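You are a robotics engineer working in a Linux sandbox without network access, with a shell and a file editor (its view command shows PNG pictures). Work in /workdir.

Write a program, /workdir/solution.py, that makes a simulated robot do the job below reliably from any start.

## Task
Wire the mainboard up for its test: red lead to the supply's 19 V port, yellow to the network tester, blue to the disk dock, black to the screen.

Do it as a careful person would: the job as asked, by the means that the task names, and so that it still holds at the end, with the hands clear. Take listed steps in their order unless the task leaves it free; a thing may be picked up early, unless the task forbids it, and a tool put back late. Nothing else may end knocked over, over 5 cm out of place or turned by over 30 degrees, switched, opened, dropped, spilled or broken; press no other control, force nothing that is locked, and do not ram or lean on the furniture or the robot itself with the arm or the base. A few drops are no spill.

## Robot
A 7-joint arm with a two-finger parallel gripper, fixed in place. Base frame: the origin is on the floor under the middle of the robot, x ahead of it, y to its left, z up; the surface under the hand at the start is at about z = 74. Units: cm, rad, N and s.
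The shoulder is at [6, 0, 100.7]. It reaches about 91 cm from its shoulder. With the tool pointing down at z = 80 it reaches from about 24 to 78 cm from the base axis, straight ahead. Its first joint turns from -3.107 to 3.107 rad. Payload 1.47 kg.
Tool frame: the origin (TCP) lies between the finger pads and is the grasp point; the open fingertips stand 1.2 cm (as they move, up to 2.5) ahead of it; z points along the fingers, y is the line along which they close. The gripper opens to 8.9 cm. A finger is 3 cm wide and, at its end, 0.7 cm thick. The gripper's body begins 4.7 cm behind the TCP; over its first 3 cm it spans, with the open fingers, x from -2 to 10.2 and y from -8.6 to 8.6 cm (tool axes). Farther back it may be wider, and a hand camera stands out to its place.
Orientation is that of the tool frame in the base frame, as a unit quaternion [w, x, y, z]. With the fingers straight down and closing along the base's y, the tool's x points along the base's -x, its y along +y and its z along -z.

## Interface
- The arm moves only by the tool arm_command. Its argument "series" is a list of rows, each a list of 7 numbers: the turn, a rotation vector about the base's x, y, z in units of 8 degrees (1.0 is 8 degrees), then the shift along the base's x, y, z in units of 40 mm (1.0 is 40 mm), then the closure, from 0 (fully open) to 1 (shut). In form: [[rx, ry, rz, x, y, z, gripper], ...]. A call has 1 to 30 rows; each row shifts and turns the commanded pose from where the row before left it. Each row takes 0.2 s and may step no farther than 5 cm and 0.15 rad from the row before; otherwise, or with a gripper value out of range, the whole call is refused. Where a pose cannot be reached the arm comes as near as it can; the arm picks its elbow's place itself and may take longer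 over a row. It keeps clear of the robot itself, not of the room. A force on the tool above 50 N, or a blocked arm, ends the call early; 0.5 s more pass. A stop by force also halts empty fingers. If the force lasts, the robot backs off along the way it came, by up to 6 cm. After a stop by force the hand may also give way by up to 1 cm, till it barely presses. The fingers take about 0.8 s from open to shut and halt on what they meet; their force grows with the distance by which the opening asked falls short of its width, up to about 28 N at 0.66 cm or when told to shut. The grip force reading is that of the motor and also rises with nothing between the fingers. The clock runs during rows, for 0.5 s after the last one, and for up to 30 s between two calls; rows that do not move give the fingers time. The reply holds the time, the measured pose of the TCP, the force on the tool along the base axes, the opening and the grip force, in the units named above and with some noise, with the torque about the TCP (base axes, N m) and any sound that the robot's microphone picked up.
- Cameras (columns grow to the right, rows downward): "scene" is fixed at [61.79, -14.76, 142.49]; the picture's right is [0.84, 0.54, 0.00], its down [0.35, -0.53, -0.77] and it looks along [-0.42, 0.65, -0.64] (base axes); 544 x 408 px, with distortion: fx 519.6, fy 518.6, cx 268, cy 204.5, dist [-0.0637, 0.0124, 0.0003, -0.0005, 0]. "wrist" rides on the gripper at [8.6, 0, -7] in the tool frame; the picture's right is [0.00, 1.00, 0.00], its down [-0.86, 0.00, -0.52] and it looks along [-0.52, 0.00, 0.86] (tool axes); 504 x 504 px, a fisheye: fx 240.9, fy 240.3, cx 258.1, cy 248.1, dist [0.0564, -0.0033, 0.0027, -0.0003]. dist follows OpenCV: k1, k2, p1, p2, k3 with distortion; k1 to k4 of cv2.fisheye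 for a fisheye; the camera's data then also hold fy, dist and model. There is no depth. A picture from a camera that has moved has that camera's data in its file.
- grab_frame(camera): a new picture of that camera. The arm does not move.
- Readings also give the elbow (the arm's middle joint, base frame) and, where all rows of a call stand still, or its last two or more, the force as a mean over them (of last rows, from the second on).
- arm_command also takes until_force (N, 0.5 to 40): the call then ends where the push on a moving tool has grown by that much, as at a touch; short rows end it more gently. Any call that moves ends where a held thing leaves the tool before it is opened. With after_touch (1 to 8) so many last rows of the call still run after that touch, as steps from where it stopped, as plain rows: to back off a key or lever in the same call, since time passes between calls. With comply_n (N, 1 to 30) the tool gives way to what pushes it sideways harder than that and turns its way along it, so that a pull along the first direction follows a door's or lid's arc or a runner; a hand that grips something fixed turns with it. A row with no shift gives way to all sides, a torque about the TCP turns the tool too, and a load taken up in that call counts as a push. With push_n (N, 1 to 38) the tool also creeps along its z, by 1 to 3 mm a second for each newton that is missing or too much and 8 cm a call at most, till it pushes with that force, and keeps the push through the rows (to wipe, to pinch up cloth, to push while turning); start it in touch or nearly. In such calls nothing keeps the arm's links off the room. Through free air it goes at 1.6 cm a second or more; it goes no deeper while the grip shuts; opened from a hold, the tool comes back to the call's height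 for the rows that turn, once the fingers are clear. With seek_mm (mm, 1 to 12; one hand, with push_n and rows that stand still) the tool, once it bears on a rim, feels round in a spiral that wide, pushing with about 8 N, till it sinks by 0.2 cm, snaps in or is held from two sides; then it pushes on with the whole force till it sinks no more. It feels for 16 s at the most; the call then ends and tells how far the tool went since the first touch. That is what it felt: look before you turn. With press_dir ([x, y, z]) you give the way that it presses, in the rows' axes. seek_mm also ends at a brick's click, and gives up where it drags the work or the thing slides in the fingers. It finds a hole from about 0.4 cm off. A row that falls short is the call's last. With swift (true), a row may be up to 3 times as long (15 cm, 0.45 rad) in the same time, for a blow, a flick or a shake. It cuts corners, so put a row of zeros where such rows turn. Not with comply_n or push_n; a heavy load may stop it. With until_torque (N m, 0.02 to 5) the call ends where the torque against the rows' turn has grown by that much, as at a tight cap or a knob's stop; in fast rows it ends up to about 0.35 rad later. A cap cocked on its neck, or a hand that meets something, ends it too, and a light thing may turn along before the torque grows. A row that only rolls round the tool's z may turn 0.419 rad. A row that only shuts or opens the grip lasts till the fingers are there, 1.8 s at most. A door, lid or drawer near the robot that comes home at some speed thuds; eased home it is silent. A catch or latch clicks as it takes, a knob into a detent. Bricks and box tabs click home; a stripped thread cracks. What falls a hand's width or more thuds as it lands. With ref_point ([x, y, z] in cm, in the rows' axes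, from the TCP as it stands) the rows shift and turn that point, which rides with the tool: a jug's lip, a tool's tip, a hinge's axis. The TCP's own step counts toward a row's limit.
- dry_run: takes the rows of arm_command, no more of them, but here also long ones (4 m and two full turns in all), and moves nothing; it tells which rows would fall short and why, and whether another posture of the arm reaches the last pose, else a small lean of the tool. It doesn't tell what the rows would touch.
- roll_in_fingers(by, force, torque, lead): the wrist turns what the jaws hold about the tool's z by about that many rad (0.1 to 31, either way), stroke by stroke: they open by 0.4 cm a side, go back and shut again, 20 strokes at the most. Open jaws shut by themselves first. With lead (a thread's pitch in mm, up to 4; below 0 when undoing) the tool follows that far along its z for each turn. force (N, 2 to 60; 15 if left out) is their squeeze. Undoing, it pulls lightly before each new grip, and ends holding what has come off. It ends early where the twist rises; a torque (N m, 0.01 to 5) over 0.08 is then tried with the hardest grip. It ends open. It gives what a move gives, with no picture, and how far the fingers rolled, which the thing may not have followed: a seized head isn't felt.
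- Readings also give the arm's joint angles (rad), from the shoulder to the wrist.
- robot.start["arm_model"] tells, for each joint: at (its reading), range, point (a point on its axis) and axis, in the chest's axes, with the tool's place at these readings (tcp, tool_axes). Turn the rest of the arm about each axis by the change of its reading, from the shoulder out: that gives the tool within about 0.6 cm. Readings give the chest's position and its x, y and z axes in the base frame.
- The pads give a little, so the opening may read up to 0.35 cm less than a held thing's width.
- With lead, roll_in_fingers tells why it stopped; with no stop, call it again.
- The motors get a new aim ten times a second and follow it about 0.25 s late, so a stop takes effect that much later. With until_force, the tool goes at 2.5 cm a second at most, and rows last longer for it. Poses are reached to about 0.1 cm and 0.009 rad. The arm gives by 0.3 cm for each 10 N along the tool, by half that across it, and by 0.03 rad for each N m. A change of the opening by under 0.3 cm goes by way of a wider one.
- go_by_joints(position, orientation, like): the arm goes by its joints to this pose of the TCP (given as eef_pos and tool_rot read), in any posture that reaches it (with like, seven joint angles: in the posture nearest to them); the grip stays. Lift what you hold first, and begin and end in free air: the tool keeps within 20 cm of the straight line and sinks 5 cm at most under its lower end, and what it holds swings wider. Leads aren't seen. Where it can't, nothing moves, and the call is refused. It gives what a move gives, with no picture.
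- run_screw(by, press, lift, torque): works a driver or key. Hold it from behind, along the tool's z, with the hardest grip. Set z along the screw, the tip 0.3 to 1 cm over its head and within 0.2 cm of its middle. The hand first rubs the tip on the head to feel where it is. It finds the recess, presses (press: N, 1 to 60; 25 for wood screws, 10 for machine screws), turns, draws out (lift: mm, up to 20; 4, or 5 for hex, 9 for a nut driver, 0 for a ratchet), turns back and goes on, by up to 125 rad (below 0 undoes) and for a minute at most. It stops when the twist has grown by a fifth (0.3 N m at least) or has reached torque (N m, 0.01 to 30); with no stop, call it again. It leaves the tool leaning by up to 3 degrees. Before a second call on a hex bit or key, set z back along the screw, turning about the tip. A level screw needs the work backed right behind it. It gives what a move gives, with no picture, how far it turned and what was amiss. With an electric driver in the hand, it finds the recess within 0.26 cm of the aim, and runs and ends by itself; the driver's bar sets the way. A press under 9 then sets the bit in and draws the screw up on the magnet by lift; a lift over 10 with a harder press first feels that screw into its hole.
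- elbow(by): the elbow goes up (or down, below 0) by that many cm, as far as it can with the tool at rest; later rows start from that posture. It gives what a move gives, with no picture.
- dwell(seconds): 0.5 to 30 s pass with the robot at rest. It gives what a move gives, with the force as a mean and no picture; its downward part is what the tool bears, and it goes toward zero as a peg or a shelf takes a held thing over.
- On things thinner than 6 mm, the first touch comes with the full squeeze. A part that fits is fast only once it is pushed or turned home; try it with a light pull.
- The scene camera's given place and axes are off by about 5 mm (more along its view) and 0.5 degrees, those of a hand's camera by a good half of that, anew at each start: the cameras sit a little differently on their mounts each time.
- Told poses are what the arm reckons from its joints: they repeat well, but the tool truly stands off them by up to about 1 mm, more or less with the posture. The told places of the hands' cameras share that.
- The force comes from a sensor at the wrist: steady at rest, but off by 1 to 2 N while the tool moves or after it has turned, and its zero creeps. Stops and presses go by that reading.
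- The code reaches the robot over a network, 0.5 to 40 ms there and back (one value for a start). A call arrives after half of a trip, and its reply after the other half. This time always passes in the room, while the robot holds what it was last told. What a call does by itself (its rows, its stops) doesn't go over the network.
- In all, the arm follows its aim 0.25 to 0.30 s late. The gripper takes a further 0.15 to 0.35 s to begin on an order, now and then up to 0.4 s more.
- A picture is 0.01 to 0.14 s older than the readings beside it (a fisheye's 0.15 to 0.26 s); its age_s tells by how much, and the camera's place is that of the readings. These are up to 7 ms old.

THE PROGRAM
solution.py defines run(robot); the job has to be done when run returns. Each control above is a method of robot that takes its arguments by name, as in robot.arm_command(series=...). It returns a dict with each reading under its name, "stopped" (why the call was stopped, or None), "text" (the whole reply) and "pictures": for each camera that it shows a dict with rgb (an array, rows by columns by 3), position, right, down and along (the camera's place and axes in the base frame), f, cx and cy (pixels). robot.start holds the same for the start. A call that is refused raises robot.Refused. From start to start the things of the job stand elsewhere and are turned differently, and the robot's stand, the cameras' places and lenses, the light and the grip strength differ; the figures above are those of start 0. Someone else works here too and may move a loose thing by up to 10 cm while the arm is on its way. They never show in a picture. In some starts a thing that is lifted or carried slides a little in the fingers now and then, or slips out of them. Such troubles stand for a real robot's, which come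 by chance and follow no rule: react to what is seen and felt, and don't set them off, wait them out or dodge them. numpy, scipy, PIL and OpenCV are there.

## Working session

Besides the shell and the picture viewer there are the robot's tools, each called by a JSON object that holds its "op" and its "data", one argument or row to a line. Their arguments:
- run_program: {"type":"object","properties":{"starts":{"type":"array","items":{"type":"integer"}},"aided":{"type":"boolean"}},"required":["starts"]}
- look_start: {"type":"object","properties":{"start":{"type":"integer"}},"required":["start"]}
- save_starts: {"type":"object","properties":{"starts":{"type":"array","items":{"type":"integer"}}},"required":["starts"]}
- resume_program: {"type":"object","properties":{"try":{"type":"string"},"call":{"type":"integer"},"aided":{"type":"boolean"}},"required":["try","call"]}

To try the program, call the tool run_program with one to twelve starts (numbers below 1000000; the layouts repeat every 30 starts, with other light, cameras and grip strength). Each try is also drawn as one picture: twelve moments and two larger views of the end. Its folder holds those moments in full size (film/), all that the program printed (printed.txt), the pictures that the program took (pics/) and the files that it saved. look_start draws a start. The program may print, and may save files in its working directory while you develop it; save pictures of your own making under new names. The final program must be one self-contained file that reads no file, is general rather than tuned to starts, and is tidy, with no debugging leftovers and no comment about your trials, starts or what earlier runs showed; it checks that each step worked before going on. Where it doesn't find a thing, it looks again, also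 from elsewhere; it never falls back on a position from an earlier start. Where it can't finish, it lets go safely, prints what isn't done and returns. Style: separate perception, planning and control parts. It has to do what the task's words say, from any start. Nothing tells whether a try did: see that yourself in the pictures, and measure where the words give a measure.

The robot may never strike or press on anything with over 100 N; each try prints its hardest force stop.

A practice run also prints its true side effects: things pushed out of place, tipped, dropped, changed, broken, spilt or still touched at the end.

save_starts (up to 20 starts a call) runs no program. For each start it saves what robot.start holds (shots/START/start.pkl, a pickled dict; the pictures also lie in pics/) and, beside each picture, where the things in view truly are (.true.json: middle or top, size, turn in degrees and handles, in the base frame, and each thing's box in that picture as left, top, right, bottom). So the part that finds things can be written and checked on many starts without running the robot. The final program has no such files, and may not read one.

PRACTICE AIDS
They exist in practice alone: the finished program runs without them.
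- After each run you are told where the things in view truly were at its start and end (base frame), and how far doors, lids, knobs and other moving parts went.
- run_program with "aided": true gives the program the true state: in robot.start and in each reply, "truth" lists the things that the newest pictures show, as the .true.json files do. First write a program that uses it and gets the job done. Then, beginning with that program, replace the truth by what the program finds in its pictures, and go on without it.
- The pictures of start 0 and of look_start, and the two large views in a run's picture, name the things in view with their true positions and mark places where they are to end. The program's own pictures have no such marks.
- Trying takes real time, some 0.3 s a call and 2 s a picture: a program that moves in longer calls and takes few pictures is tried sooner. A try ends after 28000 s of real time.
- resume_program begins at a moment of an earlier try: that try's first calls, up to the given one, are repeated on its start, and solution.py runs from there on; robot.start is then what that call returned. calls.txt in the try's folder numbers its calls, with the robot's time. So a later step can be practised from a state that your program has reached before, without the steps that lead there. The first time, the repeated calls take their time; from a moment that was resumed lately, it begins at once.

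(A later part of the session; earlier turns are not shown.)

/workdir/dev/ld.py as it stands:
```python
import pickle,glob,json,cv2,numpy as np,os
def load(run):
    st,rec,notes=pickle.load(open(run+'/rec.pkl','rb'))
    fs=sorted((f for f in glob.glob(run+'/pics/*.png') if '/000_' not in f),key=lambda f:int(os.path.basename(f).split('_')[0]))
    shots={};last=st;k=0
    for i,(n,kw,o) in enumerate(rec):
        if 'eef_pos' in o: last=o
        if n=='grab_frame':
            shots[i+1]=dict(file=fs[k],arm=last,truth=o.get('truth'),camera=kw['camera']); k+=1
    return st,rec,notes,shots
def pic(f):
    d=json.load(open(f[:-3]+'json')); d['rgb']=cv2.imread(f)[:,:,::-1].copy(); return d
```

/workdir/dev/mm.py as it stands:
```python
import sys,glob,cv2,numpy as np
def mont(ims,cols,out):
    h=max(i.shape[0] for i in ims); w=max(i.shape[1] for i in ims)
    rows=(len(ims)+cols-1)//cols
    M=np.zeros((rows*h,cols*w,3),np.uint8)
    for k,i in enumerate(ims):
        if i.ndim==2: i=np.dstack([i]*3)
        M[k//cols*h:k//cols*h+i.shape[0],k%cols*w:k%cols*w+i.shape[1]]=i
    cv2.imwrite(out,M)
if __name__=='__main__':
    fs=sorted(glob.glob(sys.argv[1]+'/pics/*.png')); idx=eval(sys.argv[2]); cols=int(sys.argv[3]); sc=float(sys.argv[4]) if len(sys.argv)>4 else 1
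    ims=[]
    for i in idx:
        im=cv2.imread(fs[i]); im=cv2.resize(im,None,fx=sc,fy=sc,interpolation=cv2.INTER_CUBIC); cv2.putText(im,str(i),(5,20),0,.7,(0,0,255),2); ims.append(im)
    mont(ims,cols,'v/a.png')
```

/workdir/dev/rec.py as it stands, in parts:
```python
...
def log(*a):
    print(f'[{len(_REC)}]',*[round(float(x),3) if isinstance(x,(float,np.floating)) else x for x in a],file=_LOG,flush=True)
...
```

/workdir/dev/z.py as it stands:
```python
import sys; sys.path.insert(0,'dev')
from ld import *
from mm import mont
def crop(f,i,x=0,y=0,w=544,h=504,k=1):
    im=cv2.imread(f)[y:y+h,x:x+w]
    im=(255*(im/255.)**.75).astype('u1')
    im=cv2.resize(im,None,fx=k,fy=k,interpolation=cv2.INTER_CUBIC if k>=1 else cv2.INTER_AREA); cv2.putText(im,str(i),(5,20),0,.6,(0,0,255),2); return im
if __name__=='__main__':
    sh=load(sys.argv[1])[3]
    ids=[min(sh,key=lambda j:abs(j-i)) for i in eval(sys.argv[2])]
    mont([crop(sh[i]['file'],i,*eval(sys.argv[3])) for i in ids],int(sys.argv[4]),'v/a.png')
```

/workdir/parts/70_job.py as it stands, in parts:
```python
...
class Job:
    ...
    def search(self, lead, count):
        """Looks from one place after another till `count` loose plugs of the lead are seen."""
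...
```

{"op": "run_program", "data": {
  "starts": [0,1,2,3,4,5],
  "aided": true
}}

```text
start 0: the program ran to its end; ended at 416 s after 291 calls; force stops 1, the hardest at 50 N; side effects: none; picture: runs/008_start0/film.png
truly, at the start (base frame, cm): red lead middle [14.6, 46.2, 74.3]; red plug middle [20.3, 56.0, 74.5], turned -46.0 degrees; red plug middle [24.6, 51.5, 74.5], turned -46.0 degrees; yellow lead middle [25.1, 38.6, 74.3]; yellow plug middle [28.5, 49.6, 74.6], turned -33.0 degrees; yellow plug middle [33.7, 46.3, 74.6], turned -33.0 degrees; blue lead middle [37.6, 30.3, 74.2]; blue plug middle [36.0, 41.5, 74.4], turned -8.0 degrees; blue plug middle [42.1, 40.7, 74.4], turned -8.0 degrees; black lead middle [29.5, 22.9, 74.3]; black plug middle [32.7, 33.8, 74.5], turned -33.0 degrees; black plug middle [38.6, 29.8, 74.6], turned -35.0 degrees; red tape gun middle [8.0, 70.1, 76.9], turned 55.0 degrees
truly, at the end (base frame, cm): red lead middle [22.6, 52.2, 75.2]; red plug middle [24.9, 64.5, 76.4], turned -45.0 degrees; red plug middle [35.1, 54.3, 76.6], turned -48.0 degrees; yellow lead middle [26.9, 49.8, 77.0]; yellow plug middle [32.2, 61.0, 81.4], turned -45.0 degrees; yellow plug middle [38.3, 51.4, 76.6], turned -45.0 degrees; blue lead middle [37.7, 36.6, 75.5]; blue plug middle [41.1, 48.3, 76.6], turned -44.0 degrees; blue plug middle [49.0, 40.4, 76.4], turned -46.0 degrees; black lead middle [43.9, 33.3, 76.9]; black plug middle [44.1, 45.3, 76.7], turned -45.0 degrees; black plug middle [55.2, 37.7, 81.3], turned -45.0 degrees; red tape gun middle [8.0, 70.1, 76.9], turned 55.0 degrees
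truly, parts that move: brown carton right wall turns from 90 (shut) to 0 (open) degrees: 2 at the start, 2 to 2 on the way, 2 at the end; brown carton right bottom flap turns from 90 (shut) to 0 (open) degrees: -0 at the start, -0 to -0 on the way, -0 at the end; brown carton right top flap turns from 90 (shut) to 0 (open) degrees: -0 at the start, -0 to -0 on the way, -0 at the end; brown carton back top flap turns from 90 (shut) to 0 (open) degrees: 0 at the start, 0 to 0 on the way, 0 at the end

start 1: the program ran to its end; ended at 357 s after 259 calls; force stops 0; side effects: none; picture: runs/008_start1/film.png
truly, at the start (base frame, cm): red lead middle [17.8, 49.5, 74.3]; red plug middle [25.4, 58.0, 74.5], turned -58.0 degrees; red plug middle [28.6, 52.7, 74.5], turned -58.0 degrees; yellow lead middle [36.7, 41.9, 74.3]; yellow plug middle [39.3, 53.2, 74.6], turned -29.0 degrees; yellow plug middle [44.7, 50.2, 74.6], turned -29.0 degrees; blue lead middle [44.8, 31.2, 74.3]; blue plug middle [49.7, 41.4, 74.4], turned -41.0 degrees; blue plug middle [54.3, 37.3, 74.4], turned -41.0 degrees; black lead middle [43.2, 21.5, 74.3]; black plug middle [47.6, 32.0, 74.5], turned -40.0 degrees; black plug middle [52.4, 28.1, 74.5], turned -39.0 degrees; red tape gun middle [15.1, 70.1, 76.9], turned 55.0 degrees
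truly, at the end (base frame, cm): red lead middle [29.7, 52.1, 75.5]; red plug middle [32.0, 64.5, 76.5], turned -45.0 degrees; red plug middle [42.2, 54.3, 76.7], turned -45.0 degrees; yellow lead middle [34.1, 49.8, 76.9]; yellow plug middle [39.3, 61.1, 81.5], turned -45.0 degrees; yellow plug middle [45.4, 51.4, 76.7], turned -45.0 degrees; blue lead middle [44.5, 36.8, 75.3]; blue plug middle [48.2, 48.3, 76.6], turned -44.0 degrees; blue plug middle [56.1, 40.4, 76.3], turned -46.0 degrees; black lead middle [50.7, 33.5, 76.9]; black plug middle [51.2, 45.3, 76.7], turned -45.0 degrees; black plug middle [62.3, 37.7, 81.2], turned -45.0 degrees; red tape gun middle [15.1, 70.1, 76.9], turned 55.0 degrees
truly, parts that move: brown carton right bottom flap turns from 90 (shut) to 0 (open) degrees: -0 at the start, -0 to -0 on the way, -0 at the end; brown carton back top flap turns from 90 (shut) to 0 (open) degrees: 0 at the start, 0 to 0 on the way, 0 at the end; brown carton right top flap turns from 90 (shut) to 0 (open) degrees: -0 at the start, -0 to -0 on the way, -0 at the end; brown carton right wall turns from 90 (shut) to 0 (open) degrees: 2 at the start, 2 to 2 on the way, 2 at the end; brown carton back wall turns from 90 (shut) to 0 (open) degrees: 178 at the start, 178 to 178 on the way, 178 at the end

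start 2: the program ran to its end; ended at 324 s after 228 calls; force stops 0; side effects: none; picture: runs/008_start2/film.png
truly, at the start (base frame, cm): red lead middle [11.2, 39.7, 74.3]; red plug middle [17.6, 49.1, 74.5], turned -51.0 degrees; red plug middle [21.5, 44.3, 74.5], turned -50.0 degrees; yellow lead middle [24.7, 37.0, 74.3]; yellow plug middle [31.2, 46.5, 74.6], turned -50.0 degrees; yellow plug middle [35.2, 41.7, 74.6], turned -50.0 degrees; blue lead middle [33.6, 21.3, 74.4]; blue plug middle [36.7, 33.1, 74.4], turned -27.0 degrees; blue plug middle [40.4, 28.7, 74.4], turned -20.0 degrees; black lead middle [40.7, 18.0, 74.4]; black plug middle [47.4, 26.5, 74.5], turned -56.0 degrees; black plug middle [51.7, 22.1, 74.5], turned -56.0 degrees; red tape gun middle [8.0, 63.0, 76.9], turned 55.0 degrees
truly, at the end (base frame, cm): red lead middle [22.6, 45.0, 75.4]; red plug middle [24.9, 57.5, 76.5], turned -45.0 degrees; red plug middle [35.2, 47.2, 76.7], turned -45.0 degrees; yellow lead middle [27.1, 42.7, 76.9]; yellow plug middle [32.2, 54.0, 81.4], turned -45.0 degrees; yellow plug middle [38.3, 44.4, 76.6], turned -45.0 degrees; blue lead middle [37.6, 29.7, 75.4]; blue plug middle [41.1, 41.2, 76.6], turned -45.0 degrees; blue plug middle [49.0, 33.3, 76.4], turned -45.0 degrees; black lead middle [43.4, 26.5, 76.9]; black plug middle [44.1, 38.3, 76.6], turned -45.0 degrees; black plug middle [55.3, 30.6, 81.3], turned -45.0 degrees; red tape gun middle [8.0, 63.0, 76.9], turned 55.0 degrees
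truly, parts that move: brown carton back top flap turns from 90 (shut) to 0 (open) degrees: 0 at the start, 0 to 0 on the way, 0 at the end; brown carton right top flap turns from 90 (shut) to 0 (open) degrees: -0 at the start, -0 to -0 on the way, -0 at the end; brown carton right wall turns from 90 (shut) to 0 (open) degrees: 2 at the start, 2 to 2 on the way, 2 at the end; brown carton right bottom flap turns from 90 (shut) to 0 (open) degrees: -0 at the start, -0 to -0 on the way, -0 at the end

start 3: the program ran to its end; ended at 320 s after 228 calls; force stops 0; side effects: none; picture: runs/008_start3/film.png
truly, at the start (base frame, cm): red lead middle [21.3, 42.5, 74.3]; red plug middle [27.2, 52.2, 74.5], turned -47.0 degrees; red plug middle [31.4, 47.7, 74.5], turned -47.0 degrees; yellow lead middle [25.5, 33.9, 74.3]; yellow plug middle [33.7, 41.9, 74.6], turned -61.0 degrees; yellow plug middle [36.7, 36.5, 74.6], turned -61.0 degrees; blue lead middle [35.9, 22.7, 74.2]; blue plug middle [42.0, 32.3, 74.4], turned -49.0 degrees; blue plug middle [46.1, 27.6, 74.4], turned -49.0 degrees; black lead middle [44.9, 9.1, 74.3]; black plug middle [47.1, 20.2, 74.5], turned -27.0 degrees; black plug middle [52.6, 17.4, 74.5], turned -27.0 degrees; red tape gun middle [11.5, 59.5, 76.9], turned 55.0 degrees
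truly, at the end (base frame, cm): red lead middle [26.2, 41.4, 75.5]; red plug middle [28.5, 53.9, 76.5], turned -45.0 degrees; red plug middle [38.7, 43.7, 76.7], turned -45.0 degrees; yellow lead middle [30.6, 39.1, 76.9]; yellow plug middle [35.7, 50.4, 81.4], turned -45.0 degrees; yellow plug middle [41.8, 40.8, 76.7], turned -45.0 degrees; blue lead middle [41.0, 26.3, 75.4]; blue plug middle [44.6, 37.7, 76.7], turned -45.0 degrees; blue plug middle [52.6, 29.8, 76.5], turned -45.0 degrees; black lead middle [46.8, 22.9, 77.2]; black plug middle [47.6, 34.7, 76.6], turned -45.0 degrees; black plug middle [58.8, 27.1, 81.3], turned -45.0 degrees; red tape gun middle [11.5, 59.5, 76.9], turned 55.0 degrees
truly, parts that move: brown carton right wall turns from 90 (shut) to 0 (open) degrees: 2 at the start, 2 to 2 on the way, 2 at the end; brown carton right bottom flap turns from 90 (shut) to 0 (open) degrees: -0 at the start, -0 to -0 on the way, -0 at the end; brown carton back top flap turns from 90 (shut) to 0 (open) degrees: 0 at the start, 0 to 0 on the way, 0 at the end

start 4: the program ran to its end; ended at 379 s after 246 calls; force stops 0; side effects: none; picture: runs/008_start4/film.png
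truly, at the start (base frame, cm): red lead middle [25.9, 38.6, 74.3]; red plug middle [25.9, 49.9, 74.5], turned -16.0 degrees; red plug middle [31.8, 48.2, 74.5], turned -16.0 degrees; yellow lead middle [21.2, 29.8, 74.4]; yellow plug middle [27.3, 39.5, 74.7], turned -46.0 degrees; yellow plug middle [31.5, 35.1, 74.6], turned -48.0 degrees; blue lead middle [33.2, 28.6, 74.2]; blue plug middle [37.8, 39.0, 74.4], turned -40.0 degrees; blue plug middle [42.6, 35.0, 74.4], turned -40.0 degrees; black lead middle [42.7, 20.1, 74.3]; black plug middle [47.2, 30.5, 74.5], turned -39.0 degrees; black plug middle [52.0, 26.6, 74.5], turned -39.0 degrees
truly, at the end (base frame, cm): red lead middle [22.8, 44.8, 75.4]; red plug middle [24.9, 57.4, 76.4], turned -44.0 degrees; red plug middle [35.2, 47.2, 76.6], turned -45.0 degrees; yellow lead middle [26.9, 42.7, 77.2]; yellow plug middle [32.2, 54.0, 81.5], turned -45.0 degrees; yellow plug middle [38.3, 44.4, 76.6], turned -45.0 degrees; blue lead middle [37.4, 29.9, 75.4]; blue plug middle [41.1, 41.3, 76.6], turned -45.0 degrees; blue plug middle [49.0, 33.3, 76.5], turned -45.0 degrees; black lead middle [43.3, 26.5, 77.2]; black plug middle [44.1, 38.3, 76.6], turned -45.0 degrees; black plug middle [55.3, 30.6, 81.3], turned -45.0 degrees; red tape gun middle [8.0, 63.0, 76.9], turned 55.0 degrees
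truly, parts that move: brown carton right top flap turns from 90 (shut) to 0 (open) degrees: -0 at the start, -0 to -0 on the way, -0 at the end; brown carton right wall turns from 90 (shut) to 0 (open) degrees: 2 at the start, 2 to 2 on the way, 2 at the end; brown carton right bottom flap turns from 90 (shut) to 0 (open) degrees: -0 at the start, -0 to -0 on the way, -0 at the end; brown carton back wall turns from 90 (shut) to 0 (open) degrees: 178 at the start, 178 to 178 on the way, 178 at the end

start 5: the program ran to its end; ended at 388 s after 264 calls; force stops 0; side effects: none; picture: runs/008_start5/film.png
truly, at the start (base frame, cm): red lead middle [11.8, 37.4, 74.3]; red plug middle [17.6, 47.0, 74.5], turned -47.0 degrees; red plug middle [21.9, 42.6, 74.6], turned -49.0 degrees; yellow lead middle [22.5, 41.7, 74.3]; yellow plug middle [32.1, 48.0, 74.6], turned -73.0 degrees; yellow plug middle [34.0, 42.1, 74.6], turned -73.0 degrees; blue lead middle [28.8, 27.9, 74.2]; blue plug middle [36.5, 36.3, 74.4], turned -58.0 degrees; blue plug middle [39.7, 31.0, 74.4], turned -58.0 degrees; black lead middle [45.6, 19.3, 74.3]; black plug middle [48.6, 30.2, 74.5], turned -31.0 degrees; black plug middle [53.9, 26.9, 74.5], turned -31.0 degrees
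truly, at the end (base frame, cm): red lead middle [22.6, 45.0, 75.4]; red plug middle [24.9, 57.4, 76.4], turned -44.0 degrees; red plug middle [35.2, 47.2, 76.7], turned -45.0 degrees; yellow lead middle [27.0, 42.7, 76.9]; yellow plug middle [32.2, 54.0, 81.5], turned -45.0 degrees; yellow plug middle [38.3, 44.4, 76.6], turned -45.0 degrees; blue lead middle [37.5, 29.8, 75.4]; blue plug middle [41.1, 41.2, 76.6], turned -45.0 degrees; blue plug middle [49.0, 33.3, 76.4], turned -45.0 degrees; black lead middle [43.3, 26.5, 77.2]; black plug middle [44.1, 38.3, 76.7], turned -45.0 degrees; black plug middle [55.3, 30.6, 81.3], turned -45.0 degrees; red tape gun middle [8.0, 63.0, 76.9], turned 55.0 degrees
truly, parts that move: brown carton right top flap turns from 90 (shut) to 0 (open) degrees: -0 at the start, -0 to -0 on the way, -0 at the end; brown carton right wall turns from 90 (shut) to 0 (open) degrees: 2 at the start, 2 to 2 on the way, 2 at the end; brown carton right bottom flap turns from 90 (shut) to 0 (open) degrees: -0 at the start, -0 to -0 on the way, -0 at the end; brown carton back wall turns from 90 (shut) to 0 (open) degrees: 178 at the start, 178 to 178 on the way, 178 at the end; brown carton back top flap turns from 90 (shut) to 0 (open) degrees: 0 at the start, 0 to 0 on the way, 0 at the end
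```

```bash
cd /workdir; cat runs/008_start*/printed.txt; grep -vE "   \. |cand" runs/008_start0/log.txt | cut -c1-150; grep -B3 -A2 "50 N\|above" runs/008_start0/log.txt | cut -c1-300
```

```text
[11] calib 42 [40.759 50.836 74.015  0.784 -0.032 -0.037  0.105  0.002  0.002  0.004] 0.179 68 0.059
[11] 19V supply left [[0.8720614910125732, 0.8181346654891968], [0.862519383430481, 0.8061778545379639]]
[11] 19V supply right [[0.8331950902938843, 0.8671889305114746], [0.8343042135238647, 0.8906399011611938], [0.8385629057884216, 0.903390645980835]]
[15] hover yellow None 0.079 1.9 None
[18] close 0.951 [-0.035  0.002  0.   ] true: d[ 0.06  0.02 -0.07] yaw -0 tilt 90 h 1.3
[18] take 0.025 1.9 2.5 True
[23] held [-1.915  0.     2.066] 1.43 [0.06 0.02] true: d[0.06 0.01 0.04] yaw -0 tilt 90 h 1.3
[23] park yellow [-8.272  8.038  0.622] [-12.069   8.021   0.65 ]
[33] hover red supply left 0.072 1.9 0.021
[36] close 0.946 [-0.053  0.033  0.   ] true: d[ 0.07  0.02 -0.07] yaw 1 tilt 90 h 1.1
[36] take 0.039 1.9 2.2 True
[41] held [-1.929  0.     2.163] 1.12 [0.06 0.02] true: d[0.07 0.03 0.03] yaw -0 tilt 90 h 1.1
[45] stage supply left [0.09 0.02] true: d[ 0.02  0.05 -0.02] yaw 0 tilt 90 h 1.1
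[47] touch -0.384
[48] seek 0.101 snap
[50] pull 3.047 0.0
[51] SEATED supply left [-0.101  0.049  0.   ]
[57] hover red board DC IN 0.167 1.9 0.097
[60] close 0.942 [-0.08   0.006  0.   ] true: d[ 0.18  0.04 -0.07] yaw 0 tilt 90 h 1.1
[60] take 0.062 1.9 2.2 True
[65] held [-1.904  0.     2.115] 1.12 [0.15 0.14] true: d[0.18 0.02 0.04] yaw 0 tilt 90 h 1.1
[69] stage board DC IN [0.18 0.14] true: d[0.17 0.03 0.02] yaw -0 tilt 90 h 1.1
[71] touch -0.222
[72] seek 0.125 snap
[74] pull 2.948 0.014
[75] SEATED board DC IN [-0.121  0.032 -0.006]
[81] hover yellow board LAN 0.105 1.9 0.809
[84] close 0.95 [-0.085  0.04   0.   ] true: d[ 0.13  0.05 -0.07] yaw -0 tilt 90 h 1.3
[84] take 0.021 1.9 2.5 True
[89] held [-1.943  0.     2.103] 1.43 [0.06 0.05] true: d[0.13 0.06 0.03] yaw -0 tilt 90 h 1.3
[93] stage board LAN [0.12 0.11] true: d[0.1  0.07 0.01] yaw -0 tilt 90 h 1.4
[95] touch -0.64
[96] seek 0.055 snap
[98] pull 2.941 0.007
[99] SEATED board LAN [-0.062  0.033  0.003]
[105] hover yellow tester LAN 0.509 1.9 0.431
[108] close 0.95 [-0.006  0.044  0.   ] true: d[ 0.09 -0.   -0.07] yaw 0 tilt 90 h 1.3
[108] take 0.299 1.9 2.5 True
[116] held [-1.884  0.     2.336] 1.43 [ 0.03 -0.04] true: d[0.04 0.09 0.04] yaw 0 tilt 90 h 1.3
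[120] stage tester LAN [ 0.03 -0.04] true: d[-0.01 -0.03 -0.01] yaw 0 tilt 90 h 1.3
[122] touch -0.752
[123] seek -0.018 snap
[125] pull 3.054 0.014
[126] SEATED tester LAN [0.011 0.026 0.012]
[132] hover blue board USB 0.0 1.9 1.661
[135] close 0.952 [0.044 0.111 0.   ] true: d[ 0.09 -0.   -0.07] yaw -0 tilt 90 h 0.9
[135] take 0.0 1.9 2.7 True
[140] held [-1.865  0.     2.209] 1.6 [0.06 0.05] true: d[0.09 0.01 0.03] yaw -1 tilt 90 h 0.9
[144] stage board USB [0.06 0.05] true: d[ 0.12  0.06 -0.01] yaw -0 tilt 90 h 0.9
[146] touch -0.205
[147] seek 0.084 snap
[149] pull 2.192 0.0
[150] SEATED board USB [-0.084  0.017  0.007]
[156] hover blue dock USB 0.0 1.9 0.768
[159] close 0.948 [-0.066  0.001  0.   ] true: d[ 0.19  0.08 -0.07] yaw -0 tilt 90 h 0.9
[159] take 0.0 1.9 2.7 True
[164] held [-1.96   0.     2.235] 1.6 [0.12 0.14] true: d[ 0.19 -0.02  0.03] yaw -0 tilt 90 h 0.9
[168] stage dock USB [0.12 0.08] true: d[0.12 0.06 0.  ] yaw -0 tilt 90 h 0.9
[170] touch 0.07
[171] seek 0.101 snap
[173] pull 2.97 0.014
[174] SEATED dock USB [-0.101  0.012  0.041]
[180] hover black screen VIDEO 0.383 1.9 0.213
[183] close 0.958 [-0.043  0.025  0.   ] true: d[0.03 0.   0.03] yaw 1 tilt 88 h 1.3
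[183] take 0.342 1.9 3.1 True
[189] held [-1.907  0.     2.421] 1.99 [0.03 0.05] true: d[0.03 0.01 0.03] yaw 0 tilt 89 h 1.2
[193] stage screen VIDEO [0.06 0.05] true: d[0.04 0.   0.03] yaw 0 tilt 89 h 1.2
[195] touch -0.097
[196] seek -0.005 snap
[198] pull 3.579 0.007
[199] SEATED screen VIDEO [-0.007  0.06   0.001]
[205] hover black board VIDEO 1.985 0.3 1.725
[208] close 0.916 [-0.037  0.023  0.   ] true: d[ 0.01 -0.01 -0.07] yaw -1 tilt 90 h 1.1
[208] take 1.631 0.3 3.1 False
[212] SETBACK something is under the fingers
[218] hover black board VIDEO 1.425 2.5 1.093
[221] close 0.921 [0.003 0.033 0.   ] true: d[ 0.08  0.01 -0.07] yaw -0 tilt 90 h 1.1
[221] take 1.528 2.5 3.1 True
[226] SETBACK the fingers missed the plug
[232] hover black board VIDEO 1.779 2.2 1.135
[235] close 0.94 [0.055 0.036 0.   ] true: d[-0.01  0.02 -0.07] yaw -1 tilt 90 h 1.1
[235] take 1.781 2.2 3.1 True
[240] SETBACK the fingers missed the plug
[246] hover black board VIDEO 1.5 1.1 1.088
[249] close 0.965 [-0.029  0.015  0.   ] true: d[ 0.03  0.06 -0.07] yaw 0 tilt 90 h 1.1
[249] take 1.5 1.1 3.1 False
[254] held [-1.087  0.     2.123] 1.99 [-0.03  0.02] true: d[ 0.04 -0.01  0.03] yaw 0 tilt 90 h 1.1
[254] park black [-9.102 -6.385  0.538] [-5.25 -8.47  0.55]
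[264] hover black board VIDEO 0.0 1.9 1.073
[267] close 0.961 [-0.024  0.066  0.   ] true: d[ 0.01 -0.01 -0.07] yaw 0 tilt 90 h 1.1
[267] take 0.0 1.9 3.1 True
[272] held [-1.893  0.     2.115] 1.99 [-0.03 -0.04] true: d[ 0.01 -0.02  0.03] yaw 0 tilt 90 h 1.1
[276] stage board VIDEO [ 0.   -0.01] true: d[ 0.   -0.01 -0.01] yaw -0 tilt 90 h 1.1
[278] touch -0.362
[279] seek -0.002 snap
[281] pull 3.041 0.014
[282] SEATED board VIDEO [0.002 0.01  0.018]
[291] inspect board DC IN [0.994 0.967]
[291] inspect supply left [0.95 1.  ]
[291] inspect board LAN [1. 1.]
[291] inspect tester LAN [1.]
[291] inspect board USB [1. 1.]
[291] inspect dock USB [1. 1.]
[291] inspect board VIDEO [1. 1.]
[291] inspect screen VIDEO [0.997 1.   ]
[291] cpu 9.556
[223]    . arm t 323.3 d [ 0.   0.  -4.9] p [47.5   0.88 78.3 ] F [0.1 0.  0. ] M [0.01 0.02 0.01] w 3.08 q3,7 0.096 2.032 {'until_force': 5} 
[224]    . arm t 325.9 d [ 0.   0.  -1.6] p [47.51  0.83 76.77] F [-0.5  0.4  1.1] M [-0.01  0.01  0.  ] w 3.11 q3,7 0.091 2.037 {'until_force': 4} stopped in row 8: force
[225]    . arm t 326.6 d [0.   0.   0.13] p [47.5   0.81 76.89] F [-0.4  0.4  0.4] M [-0.03 -0.01  0.  ] w 3.11 q3,7 0.093 2.037  
[226]    . arm t 328.9 d [0. 0. 0.] p [47.55  0.86 77.54] F [-1.2 -0.   4.1] M [ 0.08 -0.06 -0.01] w 0.48 q3,7 0.091 2.039  stops so far: 1, the hardest at 50 N | stopped in row 1: the force on the tool passed its limit at 50 N (the readings are from after the stop)
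[226] SETBACK the fingers missed the plug
[227]    . arm t 330.0 d [0. 0. 0.] p [47.62  0.77 77.52] F [-1.2  1.3  3.2] M [ 0.02 -0.09  0.  ] w 1.29 q3,7 0.094 2.03  stops so far: 1, the hardest at 50 N
[228]    . arm t 331.2 d [0. 0. 6.] p [47.64  0.74 83.41] F [-0.1  0.1  0.2] M [-0.04 -0.02  0.  ] w 1.29 q3,7 0.105 2.007  stops so far: 1, the hardest at 50 N
[229]    . arm t 332.1 d [0.   0.   5.98] p [47.66  0.76 89.47] F [-0.3  0.3  0. ] M [-0.04 -0.04  0.  ] w 1.29 q3,7 0.112 1.993  stops so far: 1, the hardest at 50 N
[230]    . go_ t 333.7 d [0. 0. 0.] p [55.8  -3.24 92.01] F [0.1 0.  0.2] M [0.04 0.04 0.  ] w 1.29 q3,7 0.051 2.749  stops so far: 1, the hardest at 50 N
[231]    . arm t 334.9 d [0. 0. 0.] p [55.79 -3.21 92.06] F [ 0.1 -0.4  0.2] M [ 0.08  0.   -0.01] w 2.49 q3,7 0.051 2.747  stops so far: 1, the hardest at 50 N
[232] cand black [-14.904  -3.842] 70 1.176 0.924 true: d[ 0.04  0.06 -0.07] yaw -1 tilt 90 h 1.1
[232] cand black [-31.231  -6.891] 109 0.827 0.638 true: d[ -2.14 -15.41  -0.07] yaw -40 tilt 90 h 1.1
[232] cand black [-14.886  -3.848] 70 0.554 0.92 true: d[ 0.04  0.07 -0.07] yaw -1 tilt 90 h 1.1
[232] hover black board VIDEO 1.779 2.2 1.135
[233]    . go_ t 336.7 d [0. 0. 0.] p [49.09  1.2  89.54] F [-0.4  0.1  0.5] M [-0.02 -0.05  0.  ] w 2.49 q3,7 -0.216 2.035  stops so far: 1, the hardest at 50 N
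[234]    . arm t 338.2 d [-0.   -0.   -6.34] p [49.1   1.26 83.17] F [-0.   0.1 -0.2] M [ 0.   -0.04  0.  ] w 3.08 q3,7 -0.201 2.009  stops so far: 1, the hardest at 50 N
[235] close 0.94 [0.055 0.036 0.   ] true: d[-0.01  0.02 -0.07] yaw -1 tilt 90 h 1.1
[235] take 1.781 2.2 3.1 True
[236]    . arm t 339.3 d [-0.02  0.07  0.  ] p [49.1   1.26 83.18] F [-0.3 -0.1  0.1] M [ 0.01 -0.04  0.  ] w 3.08 q3,7 -0.201 2.009  stops so far: 1, the hardest at 50 N
[237]    . arm t 341.8 d [ 0.   0.  -4.9] p [49.05  1.31 78.29] F [0.1 0.  0. ] M [-0.    0.03 -0.01] w 3.08 q3,7 -0.246 1.965 {'until_force': 5} stops so far: 1, the hardest at 50 N
[238]    . arm t 344.0 d [ 0.   0.  -1.6] p [49.19  1.34 77.24] F [-0.3  0.4  1.9] M [0.04 0.01 0.  ] w 3.08 q3,7 -0.236 1.953 {'until_force': 4} stops so far: 1, the hardest at 50 N | stopped in row 8: force
[239]    . arm t 344.7 d [0.   0.   0.13] p [49.05  1.28 77.3 ] F [0.3 0.4 0.8] M [-0.01 -0.01 -0.01] w 3.08 q3,7 -0.237 1.955  stops so far: 1, the hardest at 50 N
[240]    . arm t 346.5 d [0. 0. 0.] p [49.04  1.29 77.3 ] F [ 0.2 -0.1  0.9] M [ 0.   -0.01  0.  ] w 0.31 q3,7 -0.239 1.955  stops so far: 1, the hardest at 50 N
[240] SETBACK the fingers missed the plug
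[241]    . arm t 348.0 d [0. 0. 0.] p [49.04  1.28 77.3 ] F [-0.3 -0.  -0. ] M [-0.01 -0.    0.  ] w 1.12 q3,7 -0.239 1.955  stops so far: 1, the hardest at 50 N
[242]    . arm t 349.2 d [0. 0. 6.] p [49.08  1.32 83.31] F [ 0.   0.  -0.2] M [-0.01  0.01  0.  ] w 1.12 q3,7 -0.26 2.009  stops so far: 1, the hardest at 50 N
[243]    . arm t 350.2 d [0.   0.   6.15] p [49.06  1.27 89.42] F [-0.1  0.3 -0.3] M [-0.04 -0.02 -0.01] w 1.12 q3,7 -0.257 2.044  stops so far: 1, the hardest at 50 N
[244]    . go_ t 351.7 d [0. 0. 0.] p [55.78 -3.27 92.05] F [ 0.  -0.4  0. ] M [ 0.07  0.   -0.01] w 1.12 q3,7 0.01 2.747  stops so far: 1, the hardest at 50 N
[245]    . arm t 352.9 d [0. 0. 0.] p [55.78 -3.25 91.95] F [ 0.1 -0.4  0.2] M [ 0.09  0.01 -0.01] w 2.52 q3,7 0.009 2.747  stops so far: 1, the hardest at 50 N
[246] cand black [-9.06  -6.369] 39 1.139 0.939 true: d[ 0.    0.08 -0.07] yaw -0 tilt 90 h 1.1
[246] cand black [-31.07   -6.785] 108 0.847 0.716 true: d[ -5.17 -19.65  -0.07] yaw -68 tilt 90 h 1.1
[246] hover black board VIDEO 1.5 1.1 1.088
[247]    . go_ t 354.6 d [0. 0. 0.] p [54.85  0.01 89.56] F [-0.3 -0.3  0.1] M [ 0.04 -0.04 -0.01] w 2.52 q3,7 -0.559 2.428  stops so far: 1, the hardest at 50 N
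[248]    . arm t 356.1 d [-0.   -0.   -6.34] p [54.86  0.04 83.2 ] F [ 0.3 -0.3  0.1] M [ 0.07  0.01 -0.01] w 3.11 q3,7 -0.51 2.372  stops so far: 1, the hardest at 50 N
[249] close 0.965 [-0.029  0.015  0.   ] true: d[ 0.03  0.06 -0.07] yaw 0 tilt 90 h 1.1
[249] take 1.5 1.1 3.1 False
[250]    . arm t 357.1 d [-0.04 -0.    0.  ] p [54.86  0.03 83.21] F [-0.1 -0.5  0.2] M [ 0.08 -0.01 -0.01] w 3.11 q3,7 -0.511 2.381  stops so far: 1, the hardest at 50 N
[251]    . arm t 359.7 d [ 0.   0.  -4.9] p [54.82 -0.01 78.25] F [0.1 0.3 0. ] M [-0.04  0.01  0.  ] w 3.11 q3,7 -0.459 2.328 {'until_force': 5} stops so far: 1, the hardest at 50 N
[252]    . arm t 361.8 d [ 0.   0.  -1.6] p [54.84  0.06 76.69] F [-0.2 -0.1 -0.1] M [ 0.01 -0.04  0.  ] w 3.11 q3,7 -0.438 2.313 {'until_force': 4} stops so far: 1, the hardest at 50 N
[253]    . arm t 363.6 d [0. 0. 0.] p [54.84  0.06 76.69] F [-0.   0.  -0.1] M [0.01 0.   0.  ] w 1.99 q3,7 -0.438 2.313  stops so far: 1, the hardest at 50 N
[254] held [-1.087  0.     2.123] 1.99 [-0.03  0.02] true: d[ 0.04 -0.01  0.03] yaw 0 tilt 90 h 1.1
[254] park black [-9.102 -6.385  0.538] [-5.25 -8.47  0.55]
[255]    . arm t 364.9 d [0.   0.   1.61] p [54.82  0.04 78.27] F [-0.2 -0.1 -0.3] M [-0.01 -0.04  0.  ] w 1.99 q3,7 -0.457 2.33 {'until_force': 5} stops so far: 1, the hardest at 50 N
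[256]    . arm t 367.1 d [ 3.61 -1.42  0.  ] p [58.37 -1.35 78.27] F [ 0.4 -0.6  0.1] M [ 0.1   0.04 -0.01] w 1.99 q3,7 -0.555 2.89 {'until_force': 5} stops so far: 1, the hardest at 50 N
[257]    . arm t 368.0 d [ 0.   0.  -0.6] p [58.4  -1.35 77.69] F [ 0.1  0.2 -0.3] M [-0.03 -0.    0.  ] w 1.99 q3,7 -0.546 2.883 {'until_force': 5} stops so far: 1, the hardest at 50 N
[258]    . arm t 369.6 d [ 0.  0. -1.] p [58.35 -1.34 76.69] F [0.1 0.1 0. ] M [-0.01  0.01  0.  ] w 1.99 q3,7 -0.534 2.875 {'until_force': 4} stops so far: 1, the hardest at 50 N
[259]    . arm t 371.1 d [0. 0. 0.] p [58.34 -1.34 76.69] F [0.  0.1 0.1] M [-0.    0.01  0.  ] w 2.8 q3,7 -0.534 2.875  stops so far: 1, the hardest at 50 N
[260]    . arm t 372.3 d [0. 0. 6.] p [58.37 -1.29 82.68] F [ 0.   0.  -0.1] M [0.01 0.01 0.  ] w 2.8 q3,7 -0.599 2.934  stops so far: 1, the hardest at 50 N
[261]    . arm t 373.2 d [0.   0.   6.83] p [58.34 -1.33 89.48] F [ 0.1  0.1 -0.4] M [-0.    0.03 -0.01] w 2.8 q3,7 -0.646 2.995  stops so far: 1, the hardest at 50 N
[262]    . go_ t 374.8 d [0. 0. 0.] p [55.76 -3.23 92.  ] F [ 0.4  0.1 -0.1] M [-0.03  0.06  0.  ] w 2.8 q3,7 0.007 2.745  stops so far: 1, the hardest at 50 N
[263]    . arm t 376.1 d [0. 0. 0.] p [55.76 -3.26 92.01] F [ 0.1  0.3 -0.2] M [-0.06  0.04  0.01] w 2.49 q3,7 0.005 2.744  stops so far: 1, the hardest at 50 N
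[264] cand black [-5.018 -8.091] 11 1.253 0.953 true: d[-0.01  0.05 -0.07] yaw 0 tilt 90 h 1.1
[264] cand black [-31.188  -6.852] 109 0.823 0.642 true: d[ -7.76 -22.85  -0.07] yaw -98 tilt 90 h 1.1
[264] hover black board VIDEO 0.0 1.9 1.073
[265]    . go_ t 377.7 d [0. 0. 0.] p [57.84 -1.29 89.54] F [ 0.1  0.2 -0.2] M [-0.04  0.01  0.01] w 2.49 q3,7 -0.508 2.873  stops so far: 1, the hardest at 50 N
[266]    . arm t 379.2 d [-0.   -0.   -6.34] p [57.83 -1.34 83.2 ] F [ 0.2  0.1 -0.2] M [-0.01 -0.01  0.  ] w 3.08 q3,7 -0.466 2.833  stops so far: 1, the hardest at 50 N
[267] close 0.961 [-0.024  0.066  0.   ] true: d[ 0.01 -0.01 -0.07] yaw 0 tilt 90 h 1.1
[267] take 0.0 1.9 3.1 True
[268]    . arm t 380.2 d [-0.04  0.06  0.  ] p [57.89 -1.21 83.23] F [ 0.2  0.1 -0.1] M [-0.01  0.04  0.01] w 3.08 q3,7 -0.466 2.834  stops so far: 1, the hardest at 50 N
[269]    . arm t 382.8 d [ 0.   0.  -4.9] p [57.84 -1.27 78.24] F [-0.1  0.1 -0.2] M [-0.01 -0.01 -0.01] w 3.08 q3,7 -0.422 2.793 {'until_force': 5} stops so far: 1, the hardest at 50 N
[270]    . arm t 384.9 d [ 0.   0.  -1.6] p [57.85 -1.25 76.69] F [-0.1 -0.1  0. ] M [ 0.02 -0.01  0.  ] w 3.08 q3,7 -0.408 2.782 {'until_force': 4} stops so far: 1, the hardest at 50 N
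[271]    . arm t 386.5 d [0. 0. 0.] p [57.84 -1.24 76.68] F [-0. -0. -0.] M [ 0.02 -0.01  0.  ] w 1.99 q3,7 -0.408 2.782  stops so far: 1, the hardest at 50 N
[272] held [-1.893  0.     2.115] 1.99 [-0.03 -0.04] true: d[ 0.01 -0.02  0.03] yaw 0 tilt 90 h 1.1
[273]    . arm t 387.8 d [0.   0.   4.95] p [57.79 -1.25 81.62] F [-0.   0.1 -0.1] M [-0.01 -0.01  0.  ] w 1.99 q3,7 -0.45 2.822  stops so far: 1, the hardest at 50 N
[274]    . arm t 388.8 d [0.63 2.09 0.  ] p [58.46  0.84 81.7 ] F [ 0.  -0.3 -0.1] M [0.04 0.   0.  ] w 1.99 q3,7 -0.471 3.035  stops so far: 1, the hardest at 50 N
[275]    . arm t 390.3 d [ 0.   0.  -2.9] p [58.48  0.86 78.72] F [ 0.1 -0.2 -0.1] M [ 0.02 -0.01  0.  ] w 1.99 q3,7 -0.443 3.012  stops so far: 1, the hardest at 50 N
[276] stage board VIDEO [ 0.   -0.01] true: d[ 0.   -0.01 -0.01] yaw -0 tilt 90 h 1.1
[277]    . arm t 391.7 d [ 2.7 -0.   0. ] p [61.19  0.85 78.77] F [-0.2 -0.2  0. ] M [ 0.04 -0.04  0.01] w 1.99 q3,7 -0.431 3.009  stops so far: 1, the hardest at 50 N
[278]    . arm t 394.2 d [ 2. -0.  0.] p [62.33  0.84 78.73] F [ 2.2  0.1 -1. ] M [-0.02 -0.01  0.  ] w 1.99 q3,7 -0.424 3.009 {'until_force': 5} stops so far: 1, the hardest at 50 N | stopped in row 10: force
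[278] touch -0.362
[279]    . arm t 399.0 d [0. 0. 0.] p [62.94  0.83 78.81] F [-7.2  0.4  1.8] M [ 0.01  0.02 -0.04] w 1.99 q3,7 -0.417 3.011 {'push_n': 15, 'seek_mm': 6} the tool went since the first touch: [0.36, 0.3, 0.05] | heard: snap | stops so far: 1, the hardest at 50 N | stopped in row 10: it sank and bears 
[279] seek -0.002 snap
[280]    . arm t 400.1 d [0. 0. 0.] p [62.95  0.83 78.81] F [-0.3 -0.1 -0. ] M [ 0.03  0.03 -0.04] w 1.99 q3,7 -0.419 3.011  stops so far: 1, the hardest at 50 N
[281]    . arm t 401.5 d [-0.14  0.    0.  ] p [62.93  0.83 78.81] F [ 2.8 -0.3 -1.6] M [ 0.   -0.01 -0.04] w 1.99 q3,7 -0.419 3.011  stops so far: 1, the hardest at 50 N
[281] pull 3.041 0.014
[282]    . arm t 402.2 d [ 0.14 -0.    0.  ] p [62.94  0.83 78.81] F [ 0.4  0.1 -0.1] M [-0.02  0.01 -0.03] w 1.99 q3,7 -0.419 3.011  stops so far: 1, the hardest at 50 N
[282] SEATED board VIDEO [0.002 0.01  0.018]
[283]    . arm t 403.8 d [0. 0. 0.] p [62.95  0.83 78.81] F [ 0.2  0.  -0.2] M [-0.03  0.04 -0.01] w 2.8 q3,7 -0.419 3.011  stops so far: 1, the hardest at 50 N
[284]    . arm t 404.9 d [0. 0. 6.] p [63.    0.88 84.77] F [0.4 0.3 0. ] M [-0.04  0.07 -0.01] w 2.8 q3,7 -0.449 3.04  stops so far: 1, the hardest at 50 N
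[285]    . arm t 406.0 d [-4.18  0.01  4.71] p [58.8   0.86 89.5 ] F [0.1 0.  0.4] M [-0.01  0.04 -0.01] w 2.8 q3,7 -0.56 3.063  stops so far: 1, the hardest at 50 N
[286]    . go_ t 407.4 d [0. 0. 0.] p [57.73 -1.84 93.03] F [-0.1  0.5 -0.3] M [-0.06 -0.01 -0.01] w 2.8 q3,7 0.007 2.768  stops so far: 1, the hardest at 50 N
[287]    . arm t 408.7 d [0. 0. 0.] p [57.74 -1.84 93.06] F [ 0.2  0.4 -0.3] M [-0.08  0.03  0.  ] w 2.49 q3,7 0.005 2.768  stops so far: 1, the hardest at 50 N
[289]    . go_ t 415.7 d [0. 0. 0.] p [57.81 16.08 92.96] F [ 0.7 -1.4  0.8] M [ 0.25  0.11 -0.02] w 2.49 q3,7 0.063 -2.745  stops so far: 1, the hardest at 50 N
[290]    . arm t 416.4 d [0. 0. 0.] p [57.81 16.08 92.97] F [ 0.7 -1.4  0.8] M [ 0.23  0.11 -0.02] w 2.49 q3,7 0.063 -2.745  stops so far: 1, the hardest at 50 N
[291] inspect board DC IN [0.994 0.967]
[291] inspect supply left [0.95 1.  ]
```

```bash
cd /workdir && cat > dev/sum.py <<'E'
import sys,re,glob,numpy as np
for d in sorted(glob.glob(f'runs/{sys.argv[1]}*'),key=lambda d:int(d.split('start')[1])):
    L=open(d+'/log.txt').read().split('\n'); print('==',d[5:],'seated',sum('SEATED' in l for l in L),open(d+'/printed.txt').read()[:300])
    last=None
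    for l in L:
        l=re.sub(r'\s+',' ',l); w=l.split(' ')
        if len(w)<2: continue
        if w[1]=='hover': who=' '.join(w[2:5])
        if w[1]=='take': tk=w[2:4]
        if w[1] in('SETBACK','REFUSED','Traceback','NOTE'): print(' ',l[:150],'|',who,*tk)
        if w[1]=='park' and 'None' not in who: print(' ',l[:90],'|',who,*tk)
        elif w[1]=='park': print(' ',w[0],'prepark',w[2])
        if w[1]=='.' and re.search('limit|short|block|left|slid|thud|pop|gave|drag',l): print(' ',w[0],l[l.index(' w '):][:220])
        if w[1] in('held','stage'):
            e=np.array(re.findall(r'\[ ?([-\d.]+) ([-\d.]+) ?\]',l)[0],float)
            if abs(e[1])>.25 or (w[1]=='stage' and abs(e-last)[1]>.13): print(' ',l[:150])
            last=e
        if w[1]=='seek' and 'snap' not in l: print(' ',l)
        if w[1]=='inspect' and (min(map(float,re.findall(r'[\d.]+',l[l.rindex('['):])),default=0)<.7): print(' ',l)
E
python3 dev/sum.py 008; python3 dev/z.py runs/008_start0 "[205,208,221,235,249,267]" "130,80,260,260,1.7" 3
```

```text
== 008_start0 seated 8 
  [23] prepark yellow
  [212] SETBACK something is under the fingers | black board VIDEO 1.631 0.3
  [226]  w 0.48 q3,7 0.091 2.039 stops so far: 1, the hardest at 50 N | stopped in row 1: the force on the tool passed its limit at 50 N (the readings are from after the stop)
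  [226] SETBACK the fingers missed the plug | black board VIDEO 1.528 2.5
  [240] SETBACK the fingers missed the plug | black board VIDEO 1.781 2.2
  [254] park black [-9.102 -6.385 0.538] [-5.25 -8.47 0.55] | black board VIDEO 1.5 1.1
== 008_start1 seated 8 
  [23] prepark yellow
  [208] SETBACK something is under the fingers | black board VIDEO 2.028 -0.4
  [222] park black [-11.629 -9.525 0.442] [-8.766 -8.501 0.55 ] | black board VIDEO 1.631 0.3
  [259] inspect supply left [0.695 1. ]
== 008_start2 seated 8 
  [23] prepark yellow
== 008_start3 seated 8 
  [23] prepark yellow
== 008_start4 seated 8 
  [95] park yellow [-11.126 12.732 0.623] [-8.589 14.84 0.65 ] | yellow tester LAN 0.004 1.9
  [137] prepark black
== 008_start5 seated 8 
  [23] prepark yellow
  [113] park yellow [-1.955 8.48 0.691] [-5.034 11.118 0.65 ] | yellow tester LAN 1.928 3.1
  [155] prepark black
```

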